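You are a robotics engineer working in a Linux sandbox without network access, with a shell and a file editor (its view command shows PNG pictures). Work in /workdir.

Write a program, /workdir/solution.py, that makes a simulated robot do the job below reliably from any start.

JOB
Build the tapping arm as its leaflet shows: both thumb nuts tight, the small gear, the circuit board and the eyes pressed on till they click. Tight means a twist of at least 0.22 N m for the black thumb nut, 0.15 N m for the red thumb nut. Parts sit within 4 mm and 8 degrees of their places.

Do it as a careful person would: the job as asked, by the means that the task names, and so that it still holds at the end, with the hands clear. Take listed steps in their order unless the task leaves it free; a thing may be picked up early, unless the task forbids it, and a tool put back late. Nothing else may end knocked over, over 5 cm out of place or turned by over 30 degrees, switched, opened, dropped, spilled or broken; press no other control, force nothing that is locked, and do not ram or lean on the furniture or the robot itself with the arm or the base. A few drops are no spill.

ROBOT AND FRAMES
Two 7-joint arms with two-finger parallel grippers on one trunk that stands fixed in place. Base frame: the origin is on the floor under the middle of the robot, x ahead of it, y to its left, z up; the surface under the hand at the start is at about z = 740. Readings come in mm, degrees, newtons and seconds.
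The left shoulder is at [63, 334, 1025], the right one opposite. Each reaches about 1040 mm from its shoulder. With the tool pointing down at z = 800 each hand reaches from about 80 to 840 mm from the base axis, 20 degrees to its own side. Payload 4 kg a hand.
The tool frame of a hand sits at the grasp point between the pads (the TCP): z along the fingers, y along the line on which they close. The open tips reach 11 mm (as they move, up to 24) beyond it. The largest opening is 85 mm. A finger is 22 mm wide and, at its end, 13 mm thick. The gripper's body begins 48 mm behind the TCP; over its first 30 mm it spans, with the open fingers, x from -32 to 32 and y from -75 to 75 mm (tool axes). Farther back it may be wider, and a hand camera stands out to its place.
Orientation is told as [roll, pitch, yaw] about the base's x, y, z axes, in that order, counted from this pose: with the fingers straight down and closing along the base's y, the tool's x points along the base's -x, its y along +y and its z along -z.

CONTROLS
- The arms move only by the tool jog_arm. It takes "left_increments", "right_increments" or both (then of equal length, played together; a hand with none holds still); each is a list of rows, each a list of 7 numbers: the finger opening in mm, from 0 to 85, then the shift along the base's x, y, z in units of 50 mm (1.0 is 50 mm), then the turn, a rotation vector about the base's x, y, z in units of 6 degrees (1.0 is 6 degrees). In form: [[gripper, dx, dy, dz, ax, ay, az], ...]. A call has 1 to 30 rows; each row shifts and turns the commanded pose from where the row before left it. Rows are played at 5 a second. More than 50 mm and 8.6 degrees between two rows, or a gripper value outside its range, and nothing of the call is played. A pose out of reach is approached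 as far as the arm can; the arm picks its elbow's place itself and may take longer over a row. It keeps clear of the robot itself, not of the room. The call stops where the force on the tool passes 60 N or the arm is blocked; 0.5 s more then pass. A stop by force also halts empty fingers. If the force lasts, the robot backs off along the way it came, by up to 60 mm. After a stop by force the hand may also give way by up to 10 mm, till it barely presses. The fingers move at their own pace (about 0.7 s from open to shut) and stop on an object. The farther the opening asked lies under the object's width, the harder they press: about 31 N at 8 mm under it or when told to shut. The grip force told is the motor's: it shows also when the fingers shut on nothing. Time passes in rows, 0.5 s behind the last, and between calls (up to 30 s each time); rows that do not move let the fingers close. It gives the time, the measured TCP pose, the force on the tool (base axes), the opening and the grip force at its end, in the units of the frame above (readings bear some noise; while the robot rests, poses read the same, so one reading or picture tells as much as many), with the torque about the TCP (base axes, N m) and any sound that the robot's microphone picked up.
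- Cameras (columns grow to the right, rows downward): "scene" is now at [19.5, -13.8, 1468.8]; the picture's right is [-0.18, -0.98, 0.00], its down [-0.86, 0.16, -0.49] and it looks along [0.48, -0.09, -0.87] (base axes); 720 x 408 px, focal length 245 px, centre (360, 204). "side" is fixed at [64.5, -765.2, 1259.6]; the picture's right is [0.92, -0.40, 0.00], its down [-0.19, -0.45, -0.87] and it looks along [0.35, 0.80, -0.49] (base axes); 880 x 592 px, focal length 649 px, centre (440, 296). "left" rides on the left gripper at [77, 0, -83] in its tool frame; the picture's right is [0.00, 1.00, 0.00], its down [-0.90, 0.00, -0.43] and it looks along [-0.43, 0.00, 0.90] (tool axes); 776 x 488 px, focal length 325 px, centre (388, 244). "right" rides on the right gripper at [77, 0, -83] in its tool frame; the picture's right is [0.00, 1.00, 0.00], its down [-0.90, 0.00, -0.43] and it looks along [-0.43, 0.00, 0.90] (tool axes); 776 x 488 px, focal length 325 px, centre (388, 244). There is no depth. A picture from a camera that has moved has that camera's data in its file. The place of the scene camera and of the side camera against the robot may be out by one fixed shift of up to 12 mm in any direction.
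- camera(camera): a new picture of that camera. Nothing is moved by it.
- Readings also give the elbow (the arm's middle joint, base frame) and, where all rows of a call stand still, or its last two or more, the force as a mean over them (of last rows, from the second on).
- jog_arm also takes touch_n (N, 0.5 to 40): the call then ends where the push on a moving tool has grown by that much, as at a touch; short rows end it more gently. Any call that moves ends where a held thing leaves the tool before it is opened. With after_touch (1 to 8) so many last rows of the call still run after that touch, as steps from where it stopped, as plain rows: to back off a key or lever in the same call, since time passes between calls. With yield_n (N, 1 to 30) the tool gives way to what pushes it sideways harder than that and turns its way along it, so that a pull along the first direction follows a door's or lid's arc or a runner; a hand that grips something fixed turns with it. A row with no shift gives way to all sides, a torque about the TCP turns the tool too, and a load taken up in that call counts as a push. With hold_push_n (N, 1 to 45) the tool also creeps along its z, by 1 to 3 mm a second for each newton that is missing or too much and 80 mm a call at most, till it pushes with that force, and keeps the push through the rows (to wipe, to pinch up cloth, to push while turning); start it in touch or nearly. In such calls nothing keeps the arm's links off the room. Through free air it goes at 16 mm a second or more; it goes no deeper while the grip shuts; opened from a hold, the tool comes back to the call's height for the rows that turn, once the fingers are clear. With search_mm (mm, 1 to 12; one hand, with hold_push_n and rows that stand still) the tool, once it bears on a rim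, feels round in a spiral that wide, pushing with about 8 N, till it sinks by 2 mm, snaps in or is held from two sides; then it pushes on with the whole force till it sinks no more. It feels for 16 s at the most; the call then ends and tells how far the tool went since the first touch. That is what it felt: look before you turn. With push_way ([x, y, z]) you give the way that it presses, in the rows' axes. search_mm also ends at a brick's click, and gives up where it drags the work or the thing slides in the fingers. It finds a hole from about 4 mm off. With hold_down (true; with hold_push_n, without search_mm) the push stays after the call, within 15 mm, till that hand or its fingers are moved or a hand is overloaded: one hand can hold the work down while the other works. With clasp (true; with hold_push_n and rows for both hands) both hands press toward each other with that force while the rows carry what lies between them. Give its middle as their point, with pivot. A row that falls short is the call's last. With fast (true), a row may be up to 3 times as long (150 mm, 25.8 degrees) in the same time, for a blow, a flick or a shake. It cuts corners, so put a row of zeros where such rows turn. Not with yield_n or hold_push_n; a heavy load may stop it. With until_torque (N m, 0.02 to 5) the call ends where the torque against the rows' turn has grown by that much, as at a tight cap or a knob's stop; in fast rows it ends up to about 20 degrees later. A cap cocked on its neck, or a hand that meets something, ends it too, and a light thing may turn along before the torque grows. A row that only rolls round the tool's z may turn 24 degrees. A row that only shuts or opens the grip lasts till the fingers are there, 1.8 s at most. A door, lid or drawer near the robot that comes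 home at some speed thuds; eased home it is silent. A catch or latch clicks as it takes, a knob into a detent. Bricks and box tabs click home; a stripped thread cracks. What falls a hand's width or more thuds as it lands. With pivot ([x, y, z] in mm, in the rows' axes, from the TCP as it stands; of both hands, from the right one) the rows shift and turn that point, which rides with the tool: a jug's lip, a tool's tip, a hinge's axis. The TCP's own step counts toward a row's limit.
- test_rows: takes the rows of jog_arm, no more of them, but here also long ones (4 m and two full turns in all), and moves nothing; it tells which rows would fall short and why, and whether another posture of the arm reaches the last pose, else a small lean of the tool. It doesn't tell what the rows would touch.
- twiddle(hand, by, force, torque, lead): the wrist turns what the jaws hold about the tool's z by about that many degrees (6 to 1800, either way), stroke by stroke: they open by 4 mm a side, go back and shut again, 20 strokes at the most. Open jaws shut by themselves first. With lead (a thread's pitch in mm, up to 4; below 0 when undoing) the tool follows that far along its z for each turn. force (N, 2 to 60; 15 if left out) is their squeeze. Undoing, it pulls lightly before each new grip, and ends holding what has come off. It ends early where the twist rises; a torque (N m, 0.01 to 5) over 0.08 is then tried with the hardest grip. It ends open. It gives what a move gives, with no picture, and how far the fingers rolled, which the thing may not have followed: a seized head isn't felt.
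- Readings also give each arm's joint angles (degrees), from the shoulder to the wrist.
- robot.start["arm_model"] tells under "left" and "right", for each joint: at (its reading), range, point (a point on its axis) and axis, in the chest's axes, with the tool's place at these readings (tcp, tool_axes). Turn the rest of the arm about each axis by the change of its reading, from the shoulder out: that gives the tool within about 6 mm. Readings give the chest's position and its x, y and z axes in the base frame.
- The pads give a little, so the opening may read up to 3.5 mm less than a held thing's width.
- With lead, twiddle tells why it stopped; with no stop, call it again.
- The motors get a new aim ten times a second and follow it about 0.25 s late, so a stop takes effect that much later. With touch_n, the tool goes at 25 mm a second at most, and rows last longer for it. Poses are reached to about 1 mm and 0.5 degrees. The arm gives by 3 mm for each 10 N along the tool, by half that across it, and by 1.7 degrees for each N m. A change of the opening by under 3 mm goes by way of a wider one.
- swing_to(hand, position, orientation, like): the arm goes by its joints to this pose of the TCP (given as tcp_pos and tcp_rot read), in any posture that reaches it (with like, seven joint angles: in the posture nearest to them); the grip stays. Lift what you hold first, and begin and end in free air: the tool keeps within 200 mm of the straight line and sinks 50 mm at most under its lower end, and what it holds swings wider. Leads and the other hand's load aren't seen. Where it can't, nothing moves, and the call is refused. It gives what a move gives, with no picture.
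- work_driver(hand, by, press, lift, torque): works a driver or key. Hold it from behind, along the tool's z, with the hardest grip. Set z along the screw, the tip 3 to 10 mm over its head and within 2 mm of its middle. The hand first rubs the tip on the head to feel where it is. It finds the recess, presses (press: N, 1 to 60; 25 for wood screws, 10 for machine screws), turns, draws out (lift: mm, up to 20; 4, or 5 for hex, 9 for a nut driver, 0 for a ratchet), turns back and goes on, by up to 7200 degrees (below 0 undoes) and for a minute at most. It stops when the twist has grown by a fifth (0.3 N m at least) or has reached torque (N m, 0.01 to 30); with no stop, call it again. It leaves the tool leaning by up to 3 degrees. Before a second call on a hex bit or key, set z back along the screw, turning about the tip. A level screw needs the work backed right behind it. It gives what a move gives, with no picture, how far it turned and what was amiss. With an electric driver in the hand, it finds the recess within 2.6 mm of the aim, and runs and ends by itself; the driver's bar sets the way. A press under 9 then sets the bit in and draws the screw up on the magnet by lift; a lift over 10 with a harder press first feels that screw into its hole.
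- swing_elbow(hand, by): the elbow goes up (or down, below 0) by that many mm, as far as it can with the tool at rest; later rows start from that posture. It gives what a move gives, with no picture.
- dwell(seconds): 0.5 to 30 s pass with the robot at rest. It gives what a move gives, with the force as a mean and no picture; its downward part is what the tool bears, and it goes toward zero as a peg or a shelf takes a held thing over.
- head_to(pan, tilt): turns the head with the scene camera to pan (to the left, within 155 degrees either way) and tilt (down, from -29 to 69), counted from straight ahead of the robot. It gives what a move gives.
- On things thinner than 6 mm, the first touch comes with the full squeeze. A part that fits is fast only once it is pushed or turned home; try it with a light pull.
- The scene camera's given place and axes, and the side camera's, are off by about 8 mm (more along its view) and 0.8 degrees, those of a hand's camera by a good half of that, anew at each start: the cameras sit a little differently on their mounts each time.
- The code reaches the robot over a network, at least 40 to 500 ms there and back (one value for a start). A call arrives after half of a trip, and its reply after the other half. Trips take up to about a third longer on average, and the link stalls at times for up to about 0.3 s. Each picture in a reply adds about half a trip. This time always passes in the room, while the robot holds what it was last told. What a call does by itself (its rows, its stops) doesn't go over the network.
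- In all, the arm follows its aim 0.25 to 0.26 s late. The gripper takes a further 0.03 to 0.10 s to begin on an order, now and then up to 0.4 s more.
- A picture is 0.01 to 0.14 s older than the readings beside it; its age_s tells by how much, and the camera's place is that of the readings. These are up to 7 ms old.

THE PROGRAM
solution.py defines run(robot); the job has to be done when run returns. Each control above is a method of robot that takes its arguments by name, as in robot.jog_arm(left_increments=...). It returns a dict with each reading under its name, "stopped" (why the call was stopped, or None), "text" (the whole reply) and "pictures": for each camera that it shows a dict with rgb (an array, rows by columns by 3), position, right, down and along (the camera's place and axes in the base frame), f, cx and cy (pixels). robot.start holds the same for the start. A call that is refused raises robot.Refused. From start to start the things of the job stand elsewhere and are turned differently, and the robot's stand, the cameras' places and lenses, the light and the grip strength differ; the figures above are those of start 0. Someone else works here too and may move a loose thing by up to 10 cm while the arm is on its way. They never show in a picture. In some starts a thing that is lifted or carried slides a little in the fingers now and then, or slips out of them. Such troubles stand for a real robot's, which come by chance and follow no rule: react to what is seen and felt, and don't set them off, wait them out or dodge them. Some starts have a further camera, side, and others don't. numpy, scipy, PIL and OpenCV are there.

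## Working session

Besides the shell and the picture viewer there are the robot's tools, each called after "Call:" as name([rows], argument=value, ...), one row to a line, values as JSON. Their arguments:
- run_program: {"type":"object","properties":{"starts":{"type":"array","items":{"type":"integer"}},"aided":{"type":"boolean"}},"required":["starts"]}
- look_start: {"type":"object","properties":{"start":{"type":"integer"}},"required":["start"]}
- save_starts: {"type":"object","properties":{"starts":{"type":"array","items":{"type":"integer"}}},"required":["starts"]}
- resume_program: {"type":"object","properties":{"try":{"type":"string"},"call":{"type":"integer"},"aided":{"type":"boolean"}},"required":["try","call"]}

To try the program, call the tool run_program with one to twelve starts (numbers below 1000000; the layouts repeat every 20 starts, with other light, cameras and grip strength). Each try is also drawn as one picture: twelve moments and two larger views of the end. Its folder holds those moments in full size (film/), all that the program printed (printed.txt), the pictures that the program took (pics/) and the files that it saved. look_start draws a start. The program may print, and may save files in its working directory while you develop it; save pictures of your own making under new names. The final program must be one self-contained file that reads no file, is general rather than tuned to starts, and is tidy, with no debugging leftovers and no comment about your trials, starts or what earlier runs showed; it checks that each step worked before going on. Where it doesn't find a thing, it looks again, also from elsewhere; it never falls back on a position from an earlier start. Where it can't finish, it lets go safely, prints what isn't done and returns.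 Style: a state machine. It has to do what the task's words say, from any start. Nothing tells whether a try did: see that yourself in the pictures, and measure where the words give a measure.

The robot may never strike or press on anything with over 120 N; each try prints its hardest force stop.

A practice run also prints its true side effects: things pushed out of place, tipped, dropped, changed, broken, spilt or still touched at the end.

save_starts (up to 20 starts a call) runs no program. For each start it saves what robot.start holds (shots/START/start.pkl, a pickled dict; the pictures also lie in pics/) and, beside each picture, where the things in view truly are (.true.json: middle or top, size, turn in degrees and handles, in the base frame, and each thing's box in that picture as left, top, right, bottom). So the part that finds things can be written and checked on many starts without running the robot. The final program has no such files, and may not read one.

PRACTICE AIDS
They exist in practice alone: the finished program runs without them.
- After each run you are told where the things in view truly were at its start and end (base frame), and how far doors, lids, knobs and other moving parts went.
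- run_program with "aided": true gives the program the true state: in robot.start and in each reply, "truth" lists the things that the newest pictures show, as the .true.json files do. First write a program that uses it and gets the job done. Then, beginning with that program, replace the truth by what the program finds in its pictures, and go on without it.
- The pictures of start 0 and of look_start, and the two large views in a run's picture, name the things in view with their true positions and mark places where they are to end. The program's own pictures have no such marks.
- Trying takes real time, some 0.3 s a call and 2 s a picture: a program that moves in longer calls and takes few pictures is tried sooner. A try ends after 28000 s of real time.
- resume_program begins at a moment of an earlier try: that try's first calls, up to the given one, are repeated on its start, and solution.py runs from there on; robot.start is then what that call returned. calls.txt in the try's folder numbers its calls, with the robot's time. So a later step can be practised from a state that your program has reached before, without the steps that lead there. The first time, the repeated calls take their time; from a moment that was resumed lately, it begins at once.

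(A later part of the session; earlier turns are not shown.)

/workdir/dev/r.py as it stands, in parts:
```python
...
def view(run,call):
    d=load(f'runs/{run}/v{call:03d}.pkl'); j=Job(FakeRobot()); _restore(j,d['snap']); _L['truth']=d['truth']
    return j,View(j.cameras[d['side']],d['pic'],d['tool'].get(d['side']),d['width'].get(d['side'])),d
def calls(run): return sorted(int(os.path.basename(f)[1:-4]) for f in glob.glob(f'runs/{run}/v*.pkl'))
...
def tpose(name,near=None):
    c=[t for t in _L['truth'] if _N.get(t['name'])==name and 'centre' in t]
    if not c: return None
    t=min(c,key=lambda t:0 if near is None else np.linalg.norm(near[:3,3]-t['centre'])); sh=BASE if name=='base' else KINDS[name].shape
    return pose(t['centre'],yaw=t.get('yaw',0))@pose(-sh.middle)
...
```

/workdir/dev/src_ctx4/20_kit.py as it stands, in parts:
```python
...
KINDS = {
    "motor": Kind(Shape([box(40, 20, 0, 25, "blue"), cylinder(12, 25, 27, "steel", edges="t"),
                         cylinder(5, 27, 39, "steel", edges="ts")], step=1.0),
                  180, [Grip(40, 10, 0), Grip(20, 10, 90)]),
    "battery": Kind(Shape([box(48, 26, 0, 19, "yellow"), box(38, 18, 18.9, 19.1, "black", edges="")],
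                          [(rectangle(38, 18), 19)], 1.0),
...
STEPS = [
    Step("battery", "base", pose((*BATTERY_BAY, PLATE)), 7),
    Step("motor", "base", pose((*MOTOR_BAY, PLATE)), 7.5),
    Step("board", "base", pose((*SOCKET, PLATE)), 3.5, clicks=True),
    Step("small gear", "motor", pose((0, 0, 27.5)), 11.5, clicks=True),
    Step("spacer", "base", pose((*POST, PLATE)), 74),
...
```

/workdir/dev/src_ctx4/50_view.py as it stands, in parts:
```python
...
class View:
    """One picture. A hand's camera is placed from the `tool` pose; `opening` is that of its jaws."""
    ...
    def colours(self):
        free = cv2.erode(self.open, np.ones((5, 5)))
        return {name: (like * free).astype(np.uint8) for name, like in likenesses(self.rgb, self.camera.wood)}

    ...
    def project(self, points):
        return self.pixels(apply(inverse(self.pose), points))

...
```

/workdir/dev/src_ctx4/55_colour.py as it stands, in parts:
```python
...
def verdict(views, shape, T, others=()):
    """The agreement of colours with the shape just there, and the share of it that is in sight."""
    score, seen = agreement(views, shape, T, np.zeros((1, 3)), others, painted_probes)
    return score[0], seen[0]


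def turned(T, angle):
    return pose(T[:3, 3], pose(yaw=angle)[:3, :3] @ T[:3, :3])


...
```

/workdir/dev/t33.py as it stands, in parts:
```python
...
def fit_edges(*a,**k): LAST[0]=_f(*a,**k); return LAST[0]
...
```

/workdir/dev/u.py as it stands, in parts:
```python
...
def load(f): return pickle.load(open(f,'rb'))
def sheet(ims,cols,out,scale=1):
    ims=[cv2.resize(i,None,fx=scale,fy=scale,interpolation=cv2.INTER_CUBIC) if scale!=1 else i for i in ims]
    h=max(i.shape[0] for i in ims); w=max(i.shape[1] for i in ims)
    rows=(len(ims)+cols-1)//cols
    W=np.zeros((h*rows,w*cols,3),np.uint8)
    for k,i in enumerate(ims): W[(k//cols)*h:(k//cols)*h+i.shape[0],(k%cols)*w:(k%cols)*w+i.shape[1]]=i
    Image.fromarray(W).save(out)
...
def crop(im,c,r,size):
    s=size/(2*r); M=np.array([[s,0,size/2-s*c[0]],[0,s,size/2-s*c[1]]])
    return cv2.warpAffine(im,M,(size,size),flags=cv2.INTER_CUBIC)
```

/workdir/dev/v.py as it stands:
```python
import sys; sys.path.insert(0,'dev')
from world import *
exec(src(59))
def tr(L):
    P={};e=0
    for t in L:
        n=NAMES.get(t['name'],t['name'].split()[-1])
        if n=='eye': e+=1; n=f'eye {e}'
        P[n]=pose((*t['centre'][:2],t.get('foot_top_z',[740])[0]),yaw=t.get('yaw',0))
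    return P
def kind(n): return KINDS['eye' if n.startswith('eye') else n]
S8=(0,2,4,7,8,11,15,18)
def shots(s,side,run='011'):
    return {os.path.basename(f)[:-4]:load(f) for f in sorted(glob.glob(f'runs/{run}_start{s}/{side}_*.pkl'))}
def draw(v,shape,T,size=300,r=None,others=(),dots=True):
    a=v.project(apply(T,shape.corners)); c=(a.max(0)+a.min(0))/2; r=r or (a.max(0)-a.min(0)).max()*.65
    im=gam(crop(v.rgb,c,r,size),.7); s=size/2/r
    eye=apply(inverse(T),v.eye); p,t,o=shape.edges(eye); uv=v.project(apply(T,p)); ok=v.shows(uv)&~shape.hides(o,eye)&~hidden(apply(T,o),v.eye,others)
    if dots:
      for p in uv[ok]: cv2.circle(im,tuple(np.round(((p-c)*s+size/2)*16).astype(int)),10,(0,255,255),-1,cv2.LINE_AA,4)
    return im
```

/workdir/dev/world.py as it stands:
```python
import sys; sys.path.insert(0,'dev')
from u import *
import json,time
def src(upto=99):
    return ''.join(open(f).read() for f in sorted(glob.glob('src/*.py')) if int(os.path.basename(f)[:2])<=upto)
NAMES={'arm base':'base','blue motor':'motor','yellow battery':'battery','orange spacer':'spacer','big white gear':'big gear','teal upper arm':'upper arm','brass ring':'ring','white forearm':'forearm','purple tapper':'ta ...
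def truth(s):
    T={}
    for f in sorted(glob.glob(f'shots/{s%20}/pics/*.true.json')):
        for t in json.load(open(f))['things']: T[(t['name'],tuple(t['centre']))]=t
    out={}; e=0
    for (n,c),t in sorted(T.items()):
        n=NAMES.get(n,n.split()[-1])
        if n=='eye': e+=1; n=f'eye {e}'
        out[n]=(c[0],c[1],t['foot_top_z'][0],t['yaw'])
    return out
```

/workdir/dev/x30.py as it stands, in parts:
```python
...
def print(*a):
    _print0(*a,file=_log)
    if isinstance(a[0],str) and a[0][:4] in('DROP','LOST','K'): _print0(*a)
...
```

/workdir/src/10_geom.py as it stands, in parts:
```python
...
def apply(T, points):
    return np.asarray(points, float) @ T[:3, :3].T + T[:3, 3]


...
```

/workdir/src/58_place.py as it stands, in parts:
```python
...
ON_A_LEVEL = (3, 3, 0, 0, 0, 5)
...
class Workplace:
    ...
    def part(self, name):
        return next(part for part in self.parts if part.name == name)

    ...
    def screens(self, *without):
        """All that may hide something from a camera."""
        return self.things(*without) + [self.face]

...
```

Call:
run_program(starts=[21,22,23,24,27,28,29,30,31,33,36,37], aided=true)

```text
start 21: the program ran to its end; ended at 806 s after 464 calls; force stops 0; side effects: none; picture: runs/019_start21/film.png
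truly, at the start (base frame, mm): arm base middle [505.0, -10.0, 786.0], turned -90.0 degrees; blue motor middle [394.0, -85.0, 759.0], turned 28.0 degrees; yellow battery middle [698.0, 245.0, 749.0], turned 173.0 degrees; orange spacer middle [449.0, 242.0, 754.0], turned -123.0 degrees; big white gear middle [495.0, 318.0, 745.0], turned 76.0 degrees; teal upper arm middle [547.0, -250.0, 759.0], turned -88.0 degrees; brass ring middle [585.0, 153.0, 744.0], turned -167.0 degrees; white forearm middle [475.0, -224.0, 750.0], turned -102.0 degrees; purple tapper middle [505.0, -340.0, 790.0], turned -90.0 degrees; small red gear middle [392.0, 164.0, 746.0], turned 78.0 degrees; green circuit board middle [386.0, 5.0, 746.0], turned -44.0 degrees; black thumb nut middle [599.0, -390.0, 747.0], turned 114.0 degrees; red thumb nut middle [373.0, -252.0, 746.0], turned 1.0 degrees; googly eye middle [640.0, -294.0, 747.0], turned -3.0 degrees; googly eye middle [454.0, -335.0, 747.0], turned 17.0 degrees; lid middle [600.0, 570.0, 908.0], turned -95.0 degrees
truly, at the end (base frame, mm): arm base middle [505.0, -10.0, 786.0], turned -90.0 degrees; blue motor middle [481.0, 55.0, 776.0], turned 90.0 degrees; yellow battery middle [464.0, -25.0, 771.0], turned 90.0 degrees; orange spacer middle [573.0, 243.0, 754.0], turned 179.0 degrees; big white gear middle [516.0, 128.0, 755.0], turned 77.0 degrees; teal upper arm middle [538.0, -135.0, 777.0], turned -90.0 degrees; brass ring middle [549.0, 96.0, 762.0], turned -172.0 degrees; white forearm middle [506.0, -73.0, 777.0], turned -125.0 degrees; purple tapper middle [480.0, -77.0, 793.0], turned -125.0 degrees; small red gear middle [513.0, 52.0, 768.0], turned 93.0 degrees; green circuit board middle [600.0, -74.0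, 746.0], turned -87.0 degrees; black thumb nut middle [505.0, 12.0, 775.0], turned 17.0 degrees; red thumb nut middle [373.0, -252.0, 746.0], turned 1.0 degrees; googly eye middle [640.0, -294.0, 747.0], turned -3.0 degrees; googly eye middle [454.0, -335.0, 747.0], turned 17.0 degrees; lid middle [600.0, 570.0, 908.0], turned -95.0 degrees
K 0
DROP battery seat h47 d2 at[ 15.  -41.1  31. ] t9
DROP motor seat h55 d9 at[-65.  -25.1  36. ] t57
DROP board way h61 d50 at[64.  94.9  6. ] t0
DROP small gear way h80 d25 at[-65.    7.9  29. ] t90
DROP spacer way h122 d194 at[-253.    67.8   14. ] t180
DROP big gear way h113 d63 at[-138.    10.9   15. ] t25
DROP upper arm way h122 d101 at[121.  32.  38.] t16
DROP ring way h112 d48 at[-106.    43.9   22. ] t0
DROP black nut seat h106 d46 at[-22.   -0.1  35. ] t90
DROP forearm way h121 d9 at[62.  -2.1 38. ] t13
DROP tapper way h146 d27 at[ 67.  -25.1  53. ] t46

start 22: the program ran to its end; ended at 866 s after 341 calls; force stops 0; side effects: none; picture: runs/019_start22/film.png
truly, at the start (base frame, mm): arm base middle [391.0, 31.0, 786.0], turned 95.0 degrees; blue motor middle [358.0, 224.0, 759.0], turned -65.0 degrees; yellow battery middle [399.0, 316.0, 749.0], turned 173.0 degrees; orange spacer middle [460.0, 310.0, 754.0], turned 92.0 degrees; big white gear middle [682.0, 364.0, 745.0], turned -93.0 degrees; teal upper arm middle [551.0, -300.0, 759.0], turned -22.0 degrees; brass ring middle [453.0, 237.0, 744.0], turned -32.0 degrees; white forearm middle [385.0, -218.0, 750.0], turned 76.0 degrees; purple tapper middle [455.0, -290.0, 790.0], turned -90.0 degrees; small red gear middle [334.0, 334.0, 746.0], turned -147.0 degrees; green circuit board middle [523.0, 197.0, 746.0], turned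 70.0 degrees; black thumb nut middle [526.0, -14.0, 747.0], turned 94.0 degrees; red thumb nut middle [542.0, 129.0, 746.0], turned 178.0 degrees; googly eye middle [525.0, -153.0, 747.0], turned 97.0 degrees; googly eye middle [475.0, -401.0, 747.0], turned 162.0 degrees; lid middle [550.0, 620.0, 908.0], turned -95.0 degrees
truly, at the end (base frame, mm): arm base middle [387.0, 29.0, 786.0], turned 94.0 degrees; blue motor middle [408.0, -34.0, 777.0], turned -86.0 degrees; yellow battery middle [427.0, 45.0, 767.0], turned 94.0 degrees; orange spacer middle [372.0, -37.0, 772.0], turned 96.0 degrees; big white gear middle [372.0, -37.0, 792.0], turned -129.0 degrees; teal upper arm middle [368.0, 17.0, 816.0], turned 94.0 degrees; brass ring middle [371.0, -37.0, 815.0], turned -26.0 degrees; white forearm middle [394.0, 97.0, 819.0], turned 40.0 degrees; purple tapper middle [422.0, 121.0, 803.0], turned -110.0 degrees; small red gear middle [408.0, -34.0, 793.0], turned -142.0 degrees; green circuit board middle [334.0, 106.0, 764.0], turned 94.0 degrees; black thumb nut middle [372.0, -37.0, 827.0], turned 78.0 degrees; red thumb nut middle [542.0, 129.0, 746.0], turned 178.0 degrees; googly eye middle [525.0, -153.0, 747.0], turned 97.0 degrees; googly eye middle [475.0, -401.0, 747.0], turned 162.0 degrees; lid middle [550.0, 620.0, 908.0], turned -95.0 degrees
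K 10
DROP tapper seat h139 d1 at[ 89.6 -41.1  63. ] t4

start 23: the program ran to its end; ended at 973 s after 364 calls; force stops 0; side effects: none; picture: runs/019_start23/film.png
truly, at the start (base frame, mm): arm base middle [355.0, -110.0, 786.0], turned -90.0 degrees; blue motor middle [252.0, 190.0, 759.0], turned -16.0 degrees; yellow battery middle [283.0, 139.0, 749.0], turned 4.0 degrees; orange spacer middle [254.0, 237.0, 754.0], turned 70.0 degrees; big white gear middle [254.0, 66.0, 745.0], turned 90.0 degrees; teal upper arm middle [414.0, -358.0, 759.0], turned -96.0 degrees; brass ring middle [439.0, 128.0, 744.0], turned 48.0 degrees; white forearm middle [301.0, -294.0, 750.0], turned -177.0 degrees; purple tapper middle [355.0, -440.0, 790.0], turned -90.0 degrees; small red gear middle [627.0, 194.0, 746.0], turned -49.0 degrees; green circuit board middle [360.0, 106.0, 746.0], turned -101.0 degrees; black thumb nut middle [350.0, -381.0, 747.0], turned 9.0 degrees; red thumb nut middle [555.0, -379.0, 746.0], turned -53.0 degrees; googly eye middle [461.0, -217.0, 747.0], turned -12.0 degrees; googly eye middle [410.0, -260.0, 747.0], turned 67.0 degrees; leaflet middle [592.0, -110.0, 873.0], turned -90.0 degrees
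truly, at the end (base frame, mm): arm base middle [355.0, -110.0, 786.0], turned -90.0 degrees; blue motor middle [338.0, -44.0, 777.0], turned -90.0 degrees; yellow battery middle [315.0, -122.0, 767.0], turned 90.0 degrees; orange spacer middle [375.0, -45.0, 772.0], turned -3.0 degrees; big white gear middle [374.0, -45.0, 792.0], turned 92.0 degrees; teal upper arm middle [375.0, -100.0, 816.0], turned -89.0 degrees; brass ring middle [375.0, -45.0, 815.0], turned 47.0 degrees; white forearm middle [352.0, -205.0, 784.0], turned -174.0 degrees; purple tapper middle [355.0, -440.0, 790.0], turned -90.0 degrees; small red gear middle [338.0, -44.0, 793.0], turned -45.0 degrees; green circuit board middle [402.0, -190.0, 764.0], turned -90.0 degrees; black thumb nut middle [375.0, -45.0, 830.0], turned 142.0 degrees; red thumb nut middle [555.0, -379.0, 746.0], turned -53.0 degrees; googly eye middle [461.0, -217.0, 747.0], turned -12.0 degrees; googly eye middle [410.0, -260.0, 747.0], turned 67.0 degrees; lid middle [450.0, 470.0, 908.0], turned -95.0 degrees
K 10
DROP black nut real h102 d0 at[-65.7  19.9  90. ] t0
DROP forearm seat h117 d31 at[94.3 -3.1 44. ] t90

start 24: the program ran to its end; ended at 598 s after 394 calls; force stops 0; side effects: none; picture: runs/019_start24/film.png
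truly, at the start (base frame, mm): arm base middle [505.0, -10.0, 786.0], turned -90.0 degrees; blue motor middle [610.0, 45.0, 759.0], turned -152.0 degrees; yellow battery middle [572.0, 327.0, 749.0], turned -98.0 degrees; orange spacer middle [483.0, 163.0, 754.0], turned 1.0 degrees; big white gear middle [493.0, 269.0, 745.0], turned -175.0 degrees; teal upper arm middle [392.0, 64.0, 759.0], turned 96.0 degrees; brass ring middle [715.0, 290.0, 744.0], turned -23.0 degrees; white forearm middle [539.0, -232.0, 750.0], turned 58.0 degrees; purple tapper middle [505.0, -340.0, 790.0], turned -90.0 degrees; small red gear middle [541.0, 162.0, 746.0], turned -66.0 degrees; green circuit board middle [424.0, 302.0, 746.0], turned 96.0 degrees; black thumb nut middle [448.0, -212.0, 747.0], turned 98.0 degrees; red thumb nut middle [401.0, -331.0, 746.0], turned 86.0 degrees; googly eye middle [416.0, -406.0, 747.0], turned 105.0 degrees; googly eye middle [570.0, -378.0, 747.0], turned -6.0 degrees; leaflet middle [742.0, -10.0, 873.0], turned -90.0 degrees
truly, at the end (base frame, mm): arm base middle [505.0, -10.0, 786.0], turned -90.0 degrees; blue motor middle [613.0, 47.0, 759.0], turned -151.0 degrees; yellow battery middle [478.0, 150.0, 749.0], turned -16.0 degrees; orange spacer middle [515.0, 202.0, 754.0], turned 103.0 degrees; big white gear middle [531.0, 70.0, 783.0], turned 180.0 degrees; teal upper arm middle [523.0, -61.0, 801.0], turned -92.0 degrees; brass ring middle [620.0, 6.0, 744.0], turned 158.0 degrees; white forearm middle [495.0, -83.0, 794.0], turned -152.0 degrees; purple tapper middle [414.0, -144.0, 747.0], turned 158.0 degrees; small red gear middle [485.0, 46.0, 768.0], turned -66.0 degrees; green circuit board middle [552.0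, -90.0, 766.0], turned 89.0 degrees; black thumb nut middle [516.0, 9.0, 765.0], turned 175.0 degrees; red thumb nut middle [401.0, -331.0, 746.0], turned 86.0 degrees; googly eye middle [416.0, -406.0, 747.0], turned 105.0 degrees; googly eye middle [570.0, -378.0, 747.0], turned -6.0 degrees; lid middle [600.0, 570.0, 908.0], turned -95.0 degrees
K 0
DROP battery way h75 d115 at[-159.9  -27.4    9. ] t180
DROP board way h42 d1 at[80. 47. 26.] t0
DROP small gear way h121 d9 at[-55.9 -20.2  28. ] t90
DROP big gear way h113 d15 at[-79.9  25.7  43. ] t74
DROP upper arm seat h122 d61 at[50.1 17.9 61. ] t22
DROP ring way h195 d106 at[-16.1 114.8   4. ] t180
DROP black nut way h115 d48 at[-18.9  10.8  25. ] t180
DROP forearm way h119 d7 at[ 74.1 -10.1  54. ] t23
DROP tapper seat h141 d66 at[134.2 -91.    7. ] t87

start 27: the program ran to its end; ended at 575 s after 364 calls; force stops 0; side effects: none; picture: runs/019_start27/film.png
truly, at the start (base frame, mm): arm base middle [355.0, -60.0, 786.0], turned -90.0 degrees; blue motor middle [308.0, 265.0, 759.0], turned -25.0 degrees; yellow battery middle [406.0, 215.0, 749.0], turned -54.0 degrees; orange spacer middle [245.0, -132.0, 754.0], turned 136.0 degrees; big white gear middle [240.0, 11.0, 745.0], turned -77.0 degrees; teal upper arm middle [447.0, -330.0, 759.0], turned -100.0 degrees; brass ring middle [333.0, 143.0, 744.0], turned 8.0 degrees; white forearm middle [352.0, -252.0, 750.0], turned -94.0 degrees; purple tapper middle [355.0, -390.0, 790.0], turned -90.0 degrees; small red gear middle [432.0, 139.0, 746.0], turned -136.0 degrees; green circuit board middle [564.0, 196.0, 746.0], turned 11.0 degrees; black thumb nut middle [415.0, -451.0, 747.0], turned 129.0 degrees; red thumb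 nut middle [377.0, -342.0, 746.0], turned 158.0 degrees; googly eye middle [434.0, -215.0, 747.0], turned -159.0 degrees; googly eye middle [276.0, -219.0, 747.0], turned 113.0 degrees; leaflet middle [592.0, -60.0, 873.0], turned -90.0 degrees
truly, at the end (base frame, mm): arm base middle [355.0, -60.0, 786.0], turned -90.0 degrees; blue motor middle [338.0, 6.0, 777.0], turned -90.0 degrees; yellow battery middle [316.0, -71.0, 767.0], turned -90.0 degrees; orange spacer middle [245.0, -132.0, 754.0], turned 136.0 degrees; big white gear middle [238.0, 3.0, 745.0], turned -91.0 degrees; teal upper arm middle [373.0, -52.0, 828.0], turned -92.0 degrees; brass ring middle [333.0, 144.0, 744.0], turned 7.0 degrees; white forearm middle [353.0, -204.0, 761.0], turned -135.0 degrees; purple tapper middle [325.0, -244.0, 781.0], turned -86.0 degrees; small red gear middle [338.0, 6.0, 793.0], turned -143.0 degrees; green circuit board middle [402.0, -140.0, 764.0], turned -90.0 degrees; black thumb nut middle [379.0, 3.0, 843.0], turned 146.0 degrees; red thumb nut middle [377.0, -342.0, 746.0], turned 158.0 degrees; googly eye middle [434.0, -215.0, 747.0], turned -159.0 degrees; googly eye middle [276.0, -219.0, 747.0], turned 113.0 degrees; lid middle [450.0, 520.0, 908.0], turned -95.0 degrees
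K 4
DROP big gear real h124 d8 at[ -62.6 -117.5    5. ] t0
DROP upper arm way h126 d1 at[-7.7 19.5 84. ] t21
DROP black nut seat h105 d1 at[-62.7  23.5 103. ] t13
DROP forearm way h170 d69 at[139.3  -2.5  22. ] t18
DROP tapper way h144 d84 at[184.4 -30.5  41. ] t26

start 28: the program ran to its end; ended at 647 s after 427 calls; force stops 0; side effects: none; picture: runs/019_start28/film.png
truly, at the start (base frame, mm): arm base middle [418.0, -67.0, 786.0], turned -91.0 degrees; blue motor middle [289.0, 22.0, 759.0], turned -14.0 degrees; yellow battery middle [539.0, 196.0, 749.0], turned 40.0 degrees; orange spacer middle [469.0, 106.0, 754.0], turned 168.0 degrees; big white gear middle [404.0, 213.0, 745.0], turned 29.0 degrees; teal upper arm middle [614.0, -386.0, 759.0], turned -10.0 degrees; brass ring middle [300.0, 144.0, 744.0], turned -179.0 degrees; white forearm middle [461.0, -356.0, 750.0], turned -83.0 degrees; purple tapper middle [405.0, -440.0, 790.0], turned -90.0 degrees; small red gear middle [540.0, 252.0, 746.0], turned 89.0 degrees; green circuit board middle [564.0, 130.0, 746.0], turned 7.0 degrees; black thumb nut middle [388.0, -546.0, 747.0], turned 134.0 degrees; red thumb nut middle [367.0, -285.0, 746.0], turned -42.0 degrees; googly eye middle [389.0, -362.0, 747.0], turned 7.0 degrees; googly eye middle [338.0, -226.0, 747.0], turned 105.0 degrees; lid middle [500.0, 470.0, 908.0], turned -95.0 degrees
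truly, at the end (base frame, mm): arm base middle [418.0, -67.0, 786.0], turned -91.0 degrees; blue motor middle [289.0, 22.0, 759.0], turned -14.0 degrees; yellow battery middle [379.0, 89.0, 749.0], turned -3.0 degrees; orange spacer middle [439.0, -2.0, 772.0], turned 137.0 degrees; big white gear middle [427.0, 49.0, 763.0], turned 40.0 degrees; teal upper arm middle [281.0, -66.0, 750.0], turned -95.0 degrees; brass ring middle [363.0, 68.0, 752.0], turned 166.0 degrees; white forearm middle [443.0, -293.0, 750.0], turned -105.0 degrees; purple tapper middle [437.0, -245.0, 747.0], turned -36.0 degrees; small red gear middle [449.0, 67.0, 746.0], turned -13.0 degrees; green circuit board middle [426.0, -152.0, 764.0], turned -98.0 degrees; black thumb nut middle [443.0, -42.0, 765.0], turned -127.0 degrees; red thumb nut middle [367.0, -285.0, 746.0], turned -42.0 degrees; googly eye middle [389.0, -362.0, 747.0], turned 7.0 degrees; googly eye middle [338.0, -226.0, 747.0], turned 105.0 degrees; magnifying glass middle [370.0, 770.0, 829.0], turned -86.0 degrees
K 0
DROP battery way h50 d82 at[-151.5  -41.9    9. ] t0
DROP board way h72 d41 at[85.   8.5 24. ] t0
DROP small gear way h128 d35 at[-134.2   29.3    6. ] t180
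DROP spacer way h123 d2 at[-65.1  20.   32. ] t0
DROP big gear way h112 d51 at[-116.     7.5   23. ] t0
DROP upper arm way h139 d108 at[   0.5 -137.3   10. ] t116
DROP ring way h109 d73 at[-134.4  -56.7   12. ] t63
DROP black nut seat h109 d39 at[-25.2  24.4  25. ] t180
DROP forearm way h91 d59 at[224.8  25.9  10. ] t0
DROP tapper way h141 d80 at[177.9  20.4   7. ] t87

start 29: the program ran to its end; ended at 779 s after 344 calls; force stops 0; side effects: none; picture: runs/019_start29/film.png
truly, at the start (base frame, mm): arm base middle [497.0, 56.0, 786.0], turned -90.0 degrees; blue motor middle [599.0, 343.0, 759.0], turned -148.0 degrees; yellow battery middle [346.0, 122.0, 749.0], turned -111.0 degrees; orange spacer middle [384.0, 215.0, 754.0], turned 29.0 degrees; big white gear middle [522.0, 260.0, 745.0], turned 11.0 degrees; teal upper arm middle [646.0, -291.0, 759.0], turned 99.0 degrees; brass ring middle [356.0, 362.0, 744.0], turned -72.0 degrees; white forearm middle [375.0, -177.0, 750.0], turned 81.0 degrees; purple tapper middle [455.0, -290.0, 790.0], turned -90.0 degrees; small red gear middle [415.0, 278.0, 746.0], turned 164.0 degrees; green circuit board middle [334.0, 277.0, 746.0], turned 53.0 degrees; black thumb nut middle [468.0, -397.0, 747.0], turned -42.0 degrees; red thumb nut middle [480.0, -219.0, 746.0], turned -5.0 degrees; googly eye middle [550.0, -293.0, 747.0], turned 41.0 degrees; googly eye middle [521.0, -138.0, 747.0], turned 139.0 degrees; leaflet middle [692.0, 32.0, 873.0], turned -89.0 degrees
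truly, at the end (base frame, mm): arm base middle [498.0, 57.0, 786.0], turned -90.0 degrees; blue motor middle [480.0, 122.0, 777.0], turned 90.0 degrees; yellow battery middle [458.0, 44.0, 767.0], turned -90.0 degrees; orange spacer middle [518.0, 121.0, 772.0], turned 39.0 degrees; big white gear middle [518.0, 121.0, 792.0], turned -15.0 degrees; teal upper arm middle [517.0, 66.0, 816.0], turned -90.0 degrees; brass ring middle [517.0, 122.0, 815.0], turned -68.0 degrees; white forearm middle [485.0, -8.0, 819.0], turned -149.0 degrees; purple tapper middle [451.0, -228.0, 747.0], turned 141.0 degrees; small red gear middle [480.0, 122.0, 793.0], turned 159.0 degrees; green circuit board middle [545.0, -23.0, 764.0], turned 90.0 degrees; black thumb nut middle [518.0, 122.0, 827.0], turned -66.0 degrees; red thumb nut middle [482.0, -221.0, 746.0], turned -3.0 degrees; googly eye middle [550.0, -293.0, 747.0], turned 41.0 degrees; googly eye middle [521.0, -138.0, 747.0], turned 139.0 degrees; lid middle [550.0, 620.0, 908.0], turned -95.0 degrees
K 10
DROP tapper way h144 d195 at[284.3 -46.3   7. ] t87

start 30: the program ran to its end; ended at 1221 s after 488 calls; force stops 0; side effects: none; picture: runs/019_start30/film.png
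truly, at the start (base frame, mm): arm base middle [425.0, -41.0, 786.0], turned -90.0 degrees; blue motor middle [526.0, 148.0, 759.0], turned 96.0 degrees; yellow battery middle [362.0, 209.0, 749.0], turned -89.0 degrees; orange spacer middle [322.0, -48.0, 754.0], turned -83.0 degrees; big white gear middle [447.0, 169.0, 745.0], turned 28.0 degrees; teal upper arm middle [544.0, -280.0, 759.0], turned -92.0 degrees; brass ring middle [487.0, 239.0, 744.0], turned 137.0 degrees; white forearm middle [470.0, -255.0, 750.0], turned 89.0 degrees; purple tapper middle [455.0, -390.0, 790.0], turned -90.0 degrees; small red gear middle [616.0, 270.0, 746.0], turned -135.0 degrees; green circuit board middle [544.0, -26.0, 746.0], turned -178.0 degrees; black thumb nut middle [551.0, -146.0, 747.0], turned -65.0 degrees; red thumb nut middle [352.0, -249.0, 746.0], turned -105.0 degrees; googly eye middle [640.0, -414.0, 747.0], turned -159.0 degrees; googly eye middle [411.0, -266.0, 747.0], turned 171.0 degrees; leaflet middle [692.0, -60.0, 873.0], turned -90.0 degrees
truly, at the end (base frame, mm): arm base middle [425.0, -41.0, 786.0], turned -90.0 degrees; blue motor middle [409.0, 24.0, 777.0], turned 90.0 degrees; yellow battery middle [386.0, -53.0, 767.0], turned -90.0 degrees; orange spacer middle [446.0, 24.0, 772.0], turned -82.0 degrees; big white gear middle [445.0, 24.0, 792.0], turned 31.0 degrees; teal upper arm middle [547.0, -277.0, 759.0], turned -93.0 degrees; brass ring middle [487.0, 239.0, 744.0], turned 137.0 degrees; white forearm middle [470.0, -255.0, 750.0], turned 89.0 degrees; purple tapper middle [455.0, -390.0, 790.0], turned -90.0 degrees; small red gear middle [409.0, 24.0, 793.0], turned -112.0 degrees; green circuit board middle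 [472.0, -121.0, 764.0], turned -90.0 degrees; black thumb nut middle [551.0, -146.0, 747.0], turned -65.0 degrees; red thumb nut middle [352.0, -249.0, 746.0], turned -105.0 degrees; googly eye middle [640.0, -414.0, 747.0], turned -159.0 degrees; googly eye middle [411.0, -266.0, 747.0], turned 171.0 degrees; lid middle [550.0, 520.0, 908.0], turned -95.0 degrees
K 11

start 31: the program ran to its end; ended at 663 s after 439 calls; force stops 0; side effects: ta gear on the floor; picture: runs/019_start31/film.png
truly, at the start (base frame, mm): arm base middle [383.0, 18.0, 786.0], turned -87.0 degrees; blue motor middle [258.0, 265.0, 759.0], turned -93.0 degrees; yellow battery middle [325.0, 234.0, 749.0], turned 174.0 degrees; orange spacer middle [268.0, 342.0, 754.0], turned -104.0 degrees; big white gear middle [405.0, 250.0, 745.0], turned -25.0 degrees; teal upper arm middle [446.0, -233.0, 759.0], turned -95.0 degrees; brass ring middle [283.0, 189.0, 744.0], turned -180.0 degrees; white forearm middle [253.0, -177.0, 750.0], turned 115.0 degrees; purple tapper middle [355.0, -290.0, 790.0], turned -90.0 degrees; small red gear middle [258.0, 52.0, 746.0], turned 148.0 degrees; green circuit board middle [600.0, 315.0, 746.0], turned -90.0 degrees; black thumb nut middle [366.0, -352.0, 747.0], turned -17.0 degrees; red thumb nut middle [273.0, -342.0, 746.0], turned -178.0 degrees; googly eye middle [360.0, -221.0, 747.0], turned -77.0 degrees; googly eye middle [251.0, -265.0, 747.0], turned -106.0 degrees; leaflet middle [592.0, 40.0, 873.0], turned -90.0 degrees
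truly, at the end (base frame, mm): arm base middle [383.0, 18.0, 786.0], turned -87.0 degrees; blue motor middle [306.0, 82.0, 768.0], turned 119.0 degrees; yellow battery middle [351.0, 195.0, 753.0], turned 175.0 degrees; orange spacer middle [400.0, 84.0, 772.0], turned -89.0 degrees; big white gear middle [605.0, 435.0, 5.0], turned -14.0 degrees; teal upper arm middle [406.0, -34.0, 802.0], turned -81.0 degrees; brass ring middle [333.0, 171.0, 744.0], turned 144.0 degrees; white forearm middle [312.0, -122.0, 750.0], turned 167.0 degrees; purple tapper middle [305.0, -275.0, 747.0], turned 105.0 degrees; small red gear middle [320.0, 68.0, 784.0], turned 148.0 degrees; green circuit board middle [230.0, -66.0, 746.0], turned -19.0 degrees; black thumb nut middle [380.0, -157.0, 747.0], turned -17.0 degrees; red thumb nut middle [273.0, -342.0, 746.0], turned -178.0 degrees; googly eye middle [365.0, -248.0, 747.0], turned -115.0 degrees; googly eye middle [246.0, -268.0, 747.0], turned -113.0 degrees; lid middle [450.0, 620.0, 908.0], turned -95.0 degrees
K 0
DROP battery way h74 d94 at[-174.1  -22.6   13. ] t90
DROP motor way h61 d55 at[-67.8 -73.5  28. ] t90
DROP board way h95 d148 at[  75.8 -157.5    6. ] t180
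DROP small gear way h97 d45 at[-53.  -60.3  44. ] t0
DROP spacer way h123 d1 at[-64.6  20.5  32. ] t0
DROP big gear way h112 d406 at[-403.8  244.4 -735. ] t180
DROP upper arm way h126 d64 at[53.6 20.  62. ] t29
DROP ring way h111 d109 at[-155.1  -41.6    4. ] t180
DROP black nut way h127 d100 at[174.9 -12.7   7. ] t0
DROP forearm way h114 d26 at[136.3 -78.7  10. ] t0
DROP tapper way h142 d177 at[288.7 -94.1   7. ] t87

start 33: the program ran to its end; ended at 627 s after 416 calls; force stops 0; side effects: none; picture: runs/019_start33/film.png
truly, at the start (base frame, mm): arm base middle [542.0, 16.0, 786.0], turned -86.0 degrees; blue motor middle [430.0, 191.0, 759.0], turned -93.0 degrees; yellow battery middle [588.0, 289.0, 749.0], turned 108.0 degrees; orange spacer middle [608.0, 234.0, 754.0], turned -9.0 degrees; big white gear middle [490.0, 273.0, 745.0], turned -110.0 degrees; teal upper arm middle [652.0, -350.0, 759.0], turned 170.0 degrees; brass ring middle [384.0, 128.0, 744.0], turned 52.0 degrees; white forearm middle [421.0, -203.0, 750.0], turned -108.0 degrees; purple tapper middle [505.0, -340.0, 790.0], turned -90.0 degrees; small red gear middle [396.0, 245.0, 746.0], turned 126.0 degrees; green circuit board middle [408.0, 46.0, 746.0], turned 116.0 degrees; black thumb nut middle [469.0, -441.0, 747.0], turned -61.0 degrees; red thumb nut middle [513.0, -283.0, 746.0], turned -168.0 degrees; googly eye middle [716.0, -281.0, 747.0], turned -36.0 degrees; googly eye middle [565.0, -180.0, 747.0], turned -7.0 degrees; leaflet middle [742.0, -10.0, 873.0], turned -90.0 degrees
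truly, at the end (base frame, mm): arm base middle [542.0, 16.0, 786.0], turned -86.0 degrees; blue motor middle [490.0, 93.0, 777.0], turned -98.0 degrees; yellow battery middle [502.0, 1.0, 771.0], turned 94.0 degrees; orange spacer middle [626.0, 24.0, 750.0], turned -171.0 degrees; big white gear middle [543.0, 120.0, 767.0], turned -115.0 degrees; teal upper arm middle [509.0, -179.0, 759.0], turned -158.0 degrees; brass ring middle [417.0, 117.0, 744.0], turned 34.0 degrees; white forearm middle [421.0, -203.0, 750.0], turned -108.0 degrees; purple tapper middle [483.0, -78.0, 792.0], turned -83.0 degrees; small red gear middle [476.0, 153.0, 746.0], turned 128.0 degrees; green circuit board middle [633.0, -66.0, 747.0], turned 92.0 degrees; black thumb nut middle [524.0, 45.0, 770.0], turned 135.0 degrees; red thumb nut middle [513.0, -283.0, 746.0], turned -168.0 degrees; googly eye middle [716.0, -281.0, 747.0], turned -36.0 degrees; googly eye middle [565.0, -187.0, 747.0], turned -5.0 degrees; lid middle [600.0, 570.0, 908.0], turned -95.0 degrees
K 0
DROP battery seat h44 d3 at[ 12.3 -41.2  31. ] t19
DROP motor way h84 d35 at[-80.3 -46.6  37. ] t0
DROP board way h60 d39 at[88.5 84.7  7. ] t168
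DROP small gear way h97 d77 at[-141.1  -56.3    6. ] t0
DROP spacer seat h115 d90 at[-1.7 84.1 10. ] t90
DROP big gear way h112 d41 at[-103.4    8.2   27. ] t14
DROP upper arm way h110 d42 at[192.2 -49.1  19. ] t0
DROP ring way h108 d88 at[-109.5 -117.7    4. ] t0
DROP black nut way h127 d49 at[-30.  -16.1  30. ] t162
DROP tapper seat h139 d28 at[ 89.8 -65.8  52. ] t44

start 36: the program ran to its end; ended at 1155 s after 442 calls; force stops 0; side effects: none; picture: runs/019_start36/film.png
truly, at the start (base frame, mm): arm base middle [433.0, 54.0, 786.0], turned 103.0 degrees; blue motor middle [331.0, 302.0, 759.0], turned -45.0 degrees; yellow battery middle [463.0, 349.0, 749.0], turned -44.0 degrees; orange spacer middle [405.0, 240.0, 754.0], turned 131.0 degrees; big white gear middle [467.0, 274.0, 745.0], turned -167.0 degrees; teal upper arm middle [586.0, -291.0, 759.0], turned -156.0 degrees; brass ring middle [359.0, 245.0, 744.0], turned -70.0 degrees; white forearm middle [508.0, -149.0, 750.0], turned 135.0 degrees; purple tapper middle [455.0, -290.0, 790.0], turned -90.0 degrees; small red gear middle [558.0, 82.0, 746.0], turned -100.0 degrees; green circuit board middle [570.0, 299.0, 746.0], turned 139.0 degrees; black thumb nut middle [375.0, -310.0, 747.0], turned -128.0 degrees; red thumb nut middle [396.0, -204.0, 746.0], turned -8.0 degrees; googly eye middle [368.0, -161.0, 747.0], turned 29.0 degrees; googly eye middle [462.0, -231.0, 747.0], turned -107.0 degrees; lid middle [550.0, 620.0, 908.0], turned -95.0 degrees
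truly, at the end (base frame, mm): arm base middle [430.0, 55.0, 786.0], turned 102.0 degrees; blue motor middle [460.0, -5.0, 777.0], turned -78.0 degrees; yellow battery middle [467.0, 74.0, 767.0], turned -78.0 degrees; orange spacer middle [424.0, -13.0, 772.0], turned 129.0 degrees; big white gear middle [423.0, -13.0, 792.0], turned -169.0 degrees; teal upper arm middle [413.0, 41.0, 816.0], turned 102.0 degrees; brass ring middle [423.0, -13.0, 815.0], turned -74.0 degrees; white forearm middle [427.0, 121.0, 821.0], turned 47.0 degrees; purple tapper middle [452.0, 149.0, 804.0], turned -87.0 degrees; small red gear middle [460.0, -5.0, 793.0], turned -103.0 degrees; green circuit board middle [367.0, 123.0, 764.0], turned 102.0 degrees; black thumb nut middle [424.0, -13.0, 827.0], turned -144.0 degrees; red thumb nut middle [402.0, 94.0, 831.0], turned -15.0 degrees; googly eye middle [400.0, -47.0, 765.0], turned 28.0 degrees; googly eye middle [445.0, 59.0, 766.0], turned -42.0 degrees; lid middle [550.0, 620.0, 908.0], turned -95.0 degrees
K 12
DROP eye seat h114 d83 at[  1.7 -15.7  26. ] t86
DROP eye way h126 d44 at[  1.7 -15.7  26. ] t86

start 37: the program ran to its end; ended at 863 s after 400 calls; force stops 0; side effects: none; picture: runs/019_start37/film.png
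truly, at the start (base frame, mm): arm base middle [412.0, -36.0, 786.0], turned -91.0 degrees; blue motor middle [438.0, 328.0, 759.0], turned 7.0 degrees; yellow battery middle [368.0, 147.0, 749.0], turned -106.0 degrees; orange spacer middle [271.0, -81.0, 754.0], turned 179.0 degrees; big white gear middle [459.0, 146.0, 745.0], turned -53.0 degrees; teal upper arm middle [538.0, -325.0, 759.0], turned -33.0 degrees; brass ring middle [488.0, 255.0, 744.0], turned 95.0 degrees; white forearm middle [361.0, -253.0, 750.0], turned -86.0 degrees; purple tapper middle [405.0, -340.0, 790.0], turned -90.0 degrees; small red gear middle [433.0, 272.0, 746.0], turned 169.0 degrees; green circuit board middle [580.0, 269.0, 746.0], turned 106.0 degrees; black thumb nut middle [291.0, -213.0, 747.0], turned -125.0 degrees; red thumb nut middle [433.0, -201.0, 746.0], turned 167.0 degrees; googly eye middle [371.0, -420.0, 747.0], turned 25.0 degrees; googly eye middle [480.0, -427.0, 747.0], turned 147.0 degrees; leaflet middle [623.0, 3.0, 873.0], turned -91.0 degrees
truly, at the end (base frame, mm): arm base middle [412.0, -36.0, 786.0], turned -91.0 degrees; blue motor middle [396.0, 29.0, 777.0], turned 89.0 degrees; yellow battery middle [372.0, -47.0, 767.0], turned -90.0 degrees; orange spacer middle [433.0, 29.0, 772.0], turned 179.0 degrees; big white gear middle [432.0, 30.0, 792.0], turned -91.0 degrees; teal upper arm middle [432.0, -25.0, 816.0], turned -91.0 degrees; brass ring middle [488.0, 255.0, 744.0], turned 95.0 degrees; white forearm middle [361.0, -253.0, 750.0], turned -86.0 degrees; purple tapper middle [405.0, -340.0, 790.0], turned -90.0 degrees; small red gear middle [396.0, 29.0, 793.0], turned 172.0 degrees; green circuit board middle [458.0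, -116.0, 764.0], turned 90.0 degrees; black thumb nut middle [291.0, -213.0, 747.0], turned -125.0 degrees; red thumb nut middle [433.0, -201.0, 746.0], turned 167.0 degrees; googly eye middle [371.0, -420.0, 747.0], turned 25.0 degrees; googly eye middle [480.0, -427.0, 747.0], turned 147.0 degrees; lid middle [500.0, 570.0, 908.0], turned -95.0 degrees
K 10
```

```bash
cd /workdir; grep -n -A45 "== upper arm" runs/019_start30/log.txt | head -60 | cut -c1-200; echo ......; tail -32 runs/019_start37/log.txt | cut -c1-200
```

```text
52:209 choose == upper arm right 5.5 w20 lean 32  
53-209 approach upper arm:[ 0.6 -0.8  0. ] y179.8 upp=0.39 
54:216 choose == upper arm right 0.7 w20 lean 0  
55-216 approach upper arm:[0.3 0.1 0. ] y179.9 upp=0.51 
56-220 take w20.2  
57-227 align upper arm:[-0.5  0.3 -3.6] y179.8 t3/0 base:[ 0.1 -0.   0.2] y-0.2 upp=0.48 bas=0.43 
58-align: the upper arm has slid in the jaws
59-228 recover   
60-229 take_back   
61-    > 234 jog_arm TOUCH 
62-233 set_down   
63:236 choose == upper arm right 0.7 w20 lean 0  
64-236 approach upper arm:[-0.3 -0.1  0. ] y179.6 upp=0.57 
65-240 take w20.0  
66-247 align upper arm:[-0.8 -0.2 -1. ] y-180.0 base:[-0.   0.2  0.2] y-0.2 upp=0.47 bas=0.36 
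67-    > 250 jog_arm TOUCH 
68-    > 252 jog_arm TOUCH 
69-    > 254 jog_arm TOUCH 
70-249 lower gap 33.8 F[-0.9 -0.2  0.5]  
71-lower: the upper arm stopped 33.8 mm short
72-254 recover   
73-258 align upper arm:[-0.1  0.3 -0.4] y179.6 base:[-0.1  0.2  0.2] y-0.2 upp=0.52 bas=0.44 
74-    > 264 jog_arm TOUCH 
75-    > 266 jog_arm TOUCH 
76-    > 268 jog_arm TOUCH 
77-263 lower gap 33.2 F[ 0.6 -0.1  2. ]  
78-lower: the upper arm stopped 33.2 mm short
79-268 recover   
80-269 take_back   
81-    > 274 jog_arm TOUCH 
82-273 set_down   
83:276 choose == upper arm right 0.7 w20 lean 0  
84-276 approach upper arm:[ 0.4 -0.   0. ] y179.9 upp=0.55 
85-280 take w19.7  
86-287 align upper arm:[ 0.2 -0.3  0.1] y179.9 t0/1 base:[0.3 0.3 0.2] y-0.2 upp=0.51 bas=0.45 
87-    > 292 jog_arm TOUCH 
88-    > 294 jog_arm TOUCH 
89-    > 296 jog_arm TOUCH 
90-291 lower gap 33.8 F[ 0.6 -0.8  1.8]  
91-lower: the upper arm stopped 33.8 mm short
92-296 recover   
93-300 align upper arm:[-0.9 -0.1 -0.2] y179.9 base:[-0.   0.5  0.2] y-0.2 upp=0.58 bas=0.47 
94-    > 306 jog_arm TOUCH 
95-    > 308 jog_arm TOUCH 
96-    > 310 jog_arm TOUCH 
97-305 lower gap 33.1 F[-0.4 -0.6  0.3]  
98-lower: the upper arm stopped 33.1 mm short
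99-310 recover   
100-311 take_back   
101-    > 315 jog_arm TOUCH 
102-314 set_down   
103:317 choose == upper arm right 0.7 w20 lean 0  
104-317 approach upper arm:[0.2 0.1 0. ] y179.6 upp=0.57 
105-321 take w19.9  
106-328 align upper arm:[-0.9  0.4 -0.4] y179.8 base:[-0.1  0.2  0.2] y-0.2 upp=0.48 bas=0.45 
107-    > 334 jog_arm TOUCH 
108-    > 336 jog_arm TOUCH 
109-    > 338 jog_arm TOUCH 
110-333 lower gap 33.2 F[ 0.3 -0.6  0.4]  
111-lower: the upper arm stopped 33.2 mm short
......
349 search  rin=0.66 
353 choose == ring left 0.6 w24 lean 0  
353 approach ring:- rin=0.52 
approach: a part is not where it was
357 recover   
359 choose   
359 search  rin=0.61 
363 choose == ring left 0.6 w24 lean 0  
363 approach ring:- rin=0.51 
approach: a part is not where it was
367 recover   
369 choose   
369 search  rin=0.64 
373 choose == ring left 0.6 w24 lean 0  
373 approach ring:- rin=0.52 
approach: a part is not where it was
377 recover   
379 choose   
379 search  rin=0.64 
383 choose == ring left 0.6 w24 lean 0  
383 approach ring:- rin=0.52 
approach: a part is not where it was
387 recover   
389 choose   
389 search  rin=0.66 
393 choose == ring left 0.6 w24 lean 0  
393 approach ring:- rin=0.53 
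approach: a part is not where it was
397 give_up   
397 withdraw   
Not done: ring, black nut, forearm, tapper, red nut, eye, eye
400 report   
```

```bash
cd /workdir && cat > dev/t37.py <<'E'
exec(open('dev/r.py').read())
ims=[]
for R,cs in(('019_start30',(216,220,228)),('019_start37',(357,353))):
  for c in cs:
    c=min(calls(R),key=lambda x:abs(x-c)); j,v,d=view(R,c); P=j.place; part=j.part
    T=tpose(part.name); o=P.screens(part.pose,P.block)
    print(R,c,d['state'],part.name,verdict([v],part.shape,T,o),[round(fit_edges([v],part.shape,turned(T,a),ON_A_LEVEL,o).support,2) for a in (0,180)],v.camera.wood)
    ims.append(draw(v,part.shape,T,400,dots=False))
    a=v.project(apply(T,part.shape.corners)); cc=(a.max(0)+a.min(0))/2; r=(a.max(0)-a.min(0)).max()*.65
    ims.append(crop(np.dstack([v.colours[part.colour]]*3),cc,r,400))
sheet(ims,4,'dev/t.png')
E
python dev/t37.py
```

```text
019_start30 216 approach upper arm (np.float64(0.8596504105596026), np.float64(1.0)) [np.float64(0.39), np.float64(0.4)] [ 0.2 -0.4  4.9]
019_start30 220 approach upper arm (np.float64(0.851958484056415), np.float64(1.0)) [np.float64(0.5), np.float64(0.51)] [ 0.2 -0.4  4.9]
019_start30 228 align upper arm (np.float64(0.8372182797954106), np.float64(0.9623030373271685)) [np.float64(0.38), np.float64(0.37)] [ 0.2 -0.4  4.9]
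019_start37 357 approach ring (np.float64(0.169255518535951), np.float64(1.0)) [np.float64(0.48), np.float64(0.48)] [ 0.3 -0.4  4.7]
019_start37 353 search ring (np.float64(0.9021676234191949), np.float64(1.0)) [np.float64(0.68), np.float64(0.68)] [ 0.3 -0.4  4.7]
```

View /workdir/dev/t.png

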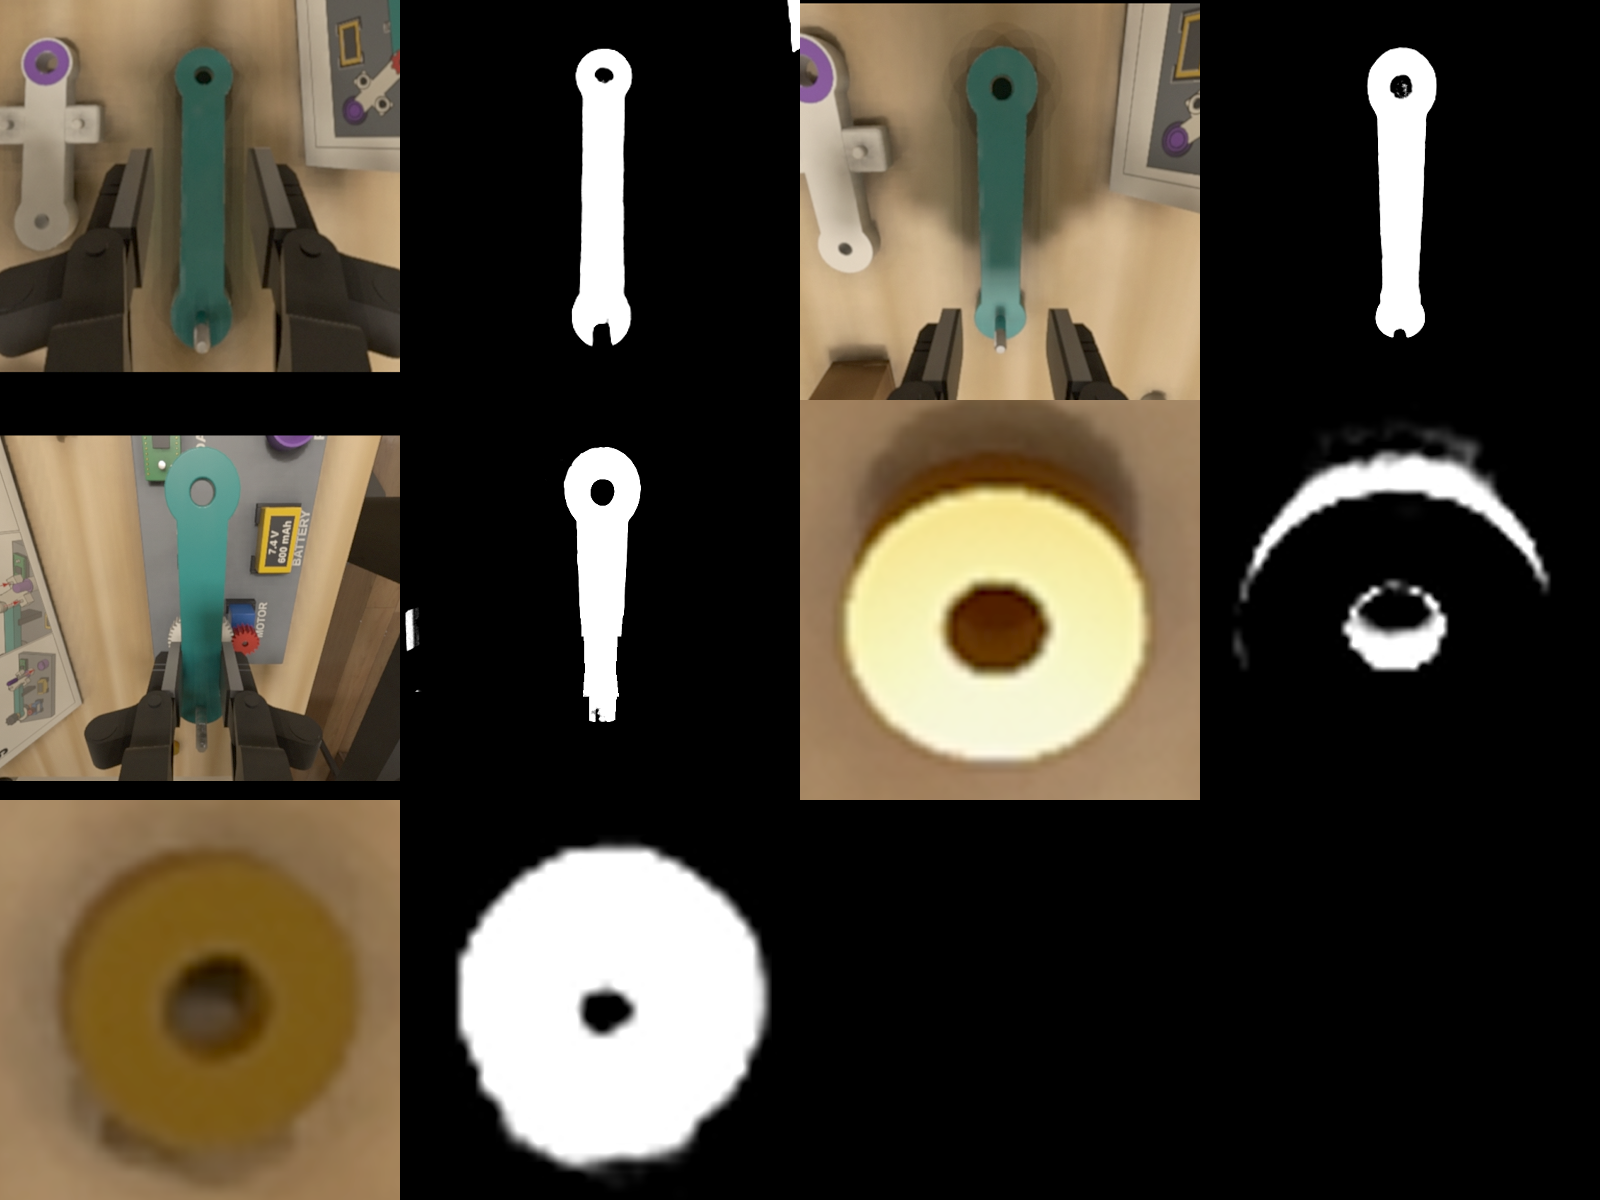

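```bash
cd /workdir
cat > dev/ds.py <<'E'
exec(open('dev/r.py').read())
def cases(pat='019_start*'):
    out=[]
    for f in sorted(glob.glob(f'runs/{pat}/d[0-9]*.pkl')):
        d=load(f); d['run']=f.split('/')[1]; d['name']=STEPS[d['k']].name; d['views']=[c for c in d['views'] if os.path.exists(f"runs/{d['run']}/v{c:03d}.pkl")]
        if d['truth']['centre'][2]>700: out.append(d)
    return out
def scene(d):
    j,v,_=view(d['run'],d['views'][-1]); vs=[]
    for c in d['views']:
        x=load(f"runs/{d['run']}/v{c:03d}.pkl"); vs.append(View(j.cameras[x['side']],x['pic'],x['tool'][x['side']],x['width'][x['side']]))
    return j,vs
E
cat > dev/t38.py <<'E'
exec(open('dev/ds.py').read())
ims=[]
for i,d in enumerate(cases()):
    j,vs=scene(d); v=vs[min(2,len(vs)-1)]; c=np.array(d['truth']['centre'],float); r=(KINDS[d['name']].shape.radius+25+20*(d['name']=='tapper'))*325/np.linalg.norm(v.eye-c)
    im=gam(crop(v.rgb,v.project(c),r,150),.7); cv2.putText(im,f"{i} {len(vs)}v",(2,12),0,.45,(255,255,0),1); ims.append(im)
print(len(ims)); sheet(ims,11,'dev/t.png')
E
python dev/t38.py
```

```text
61
```

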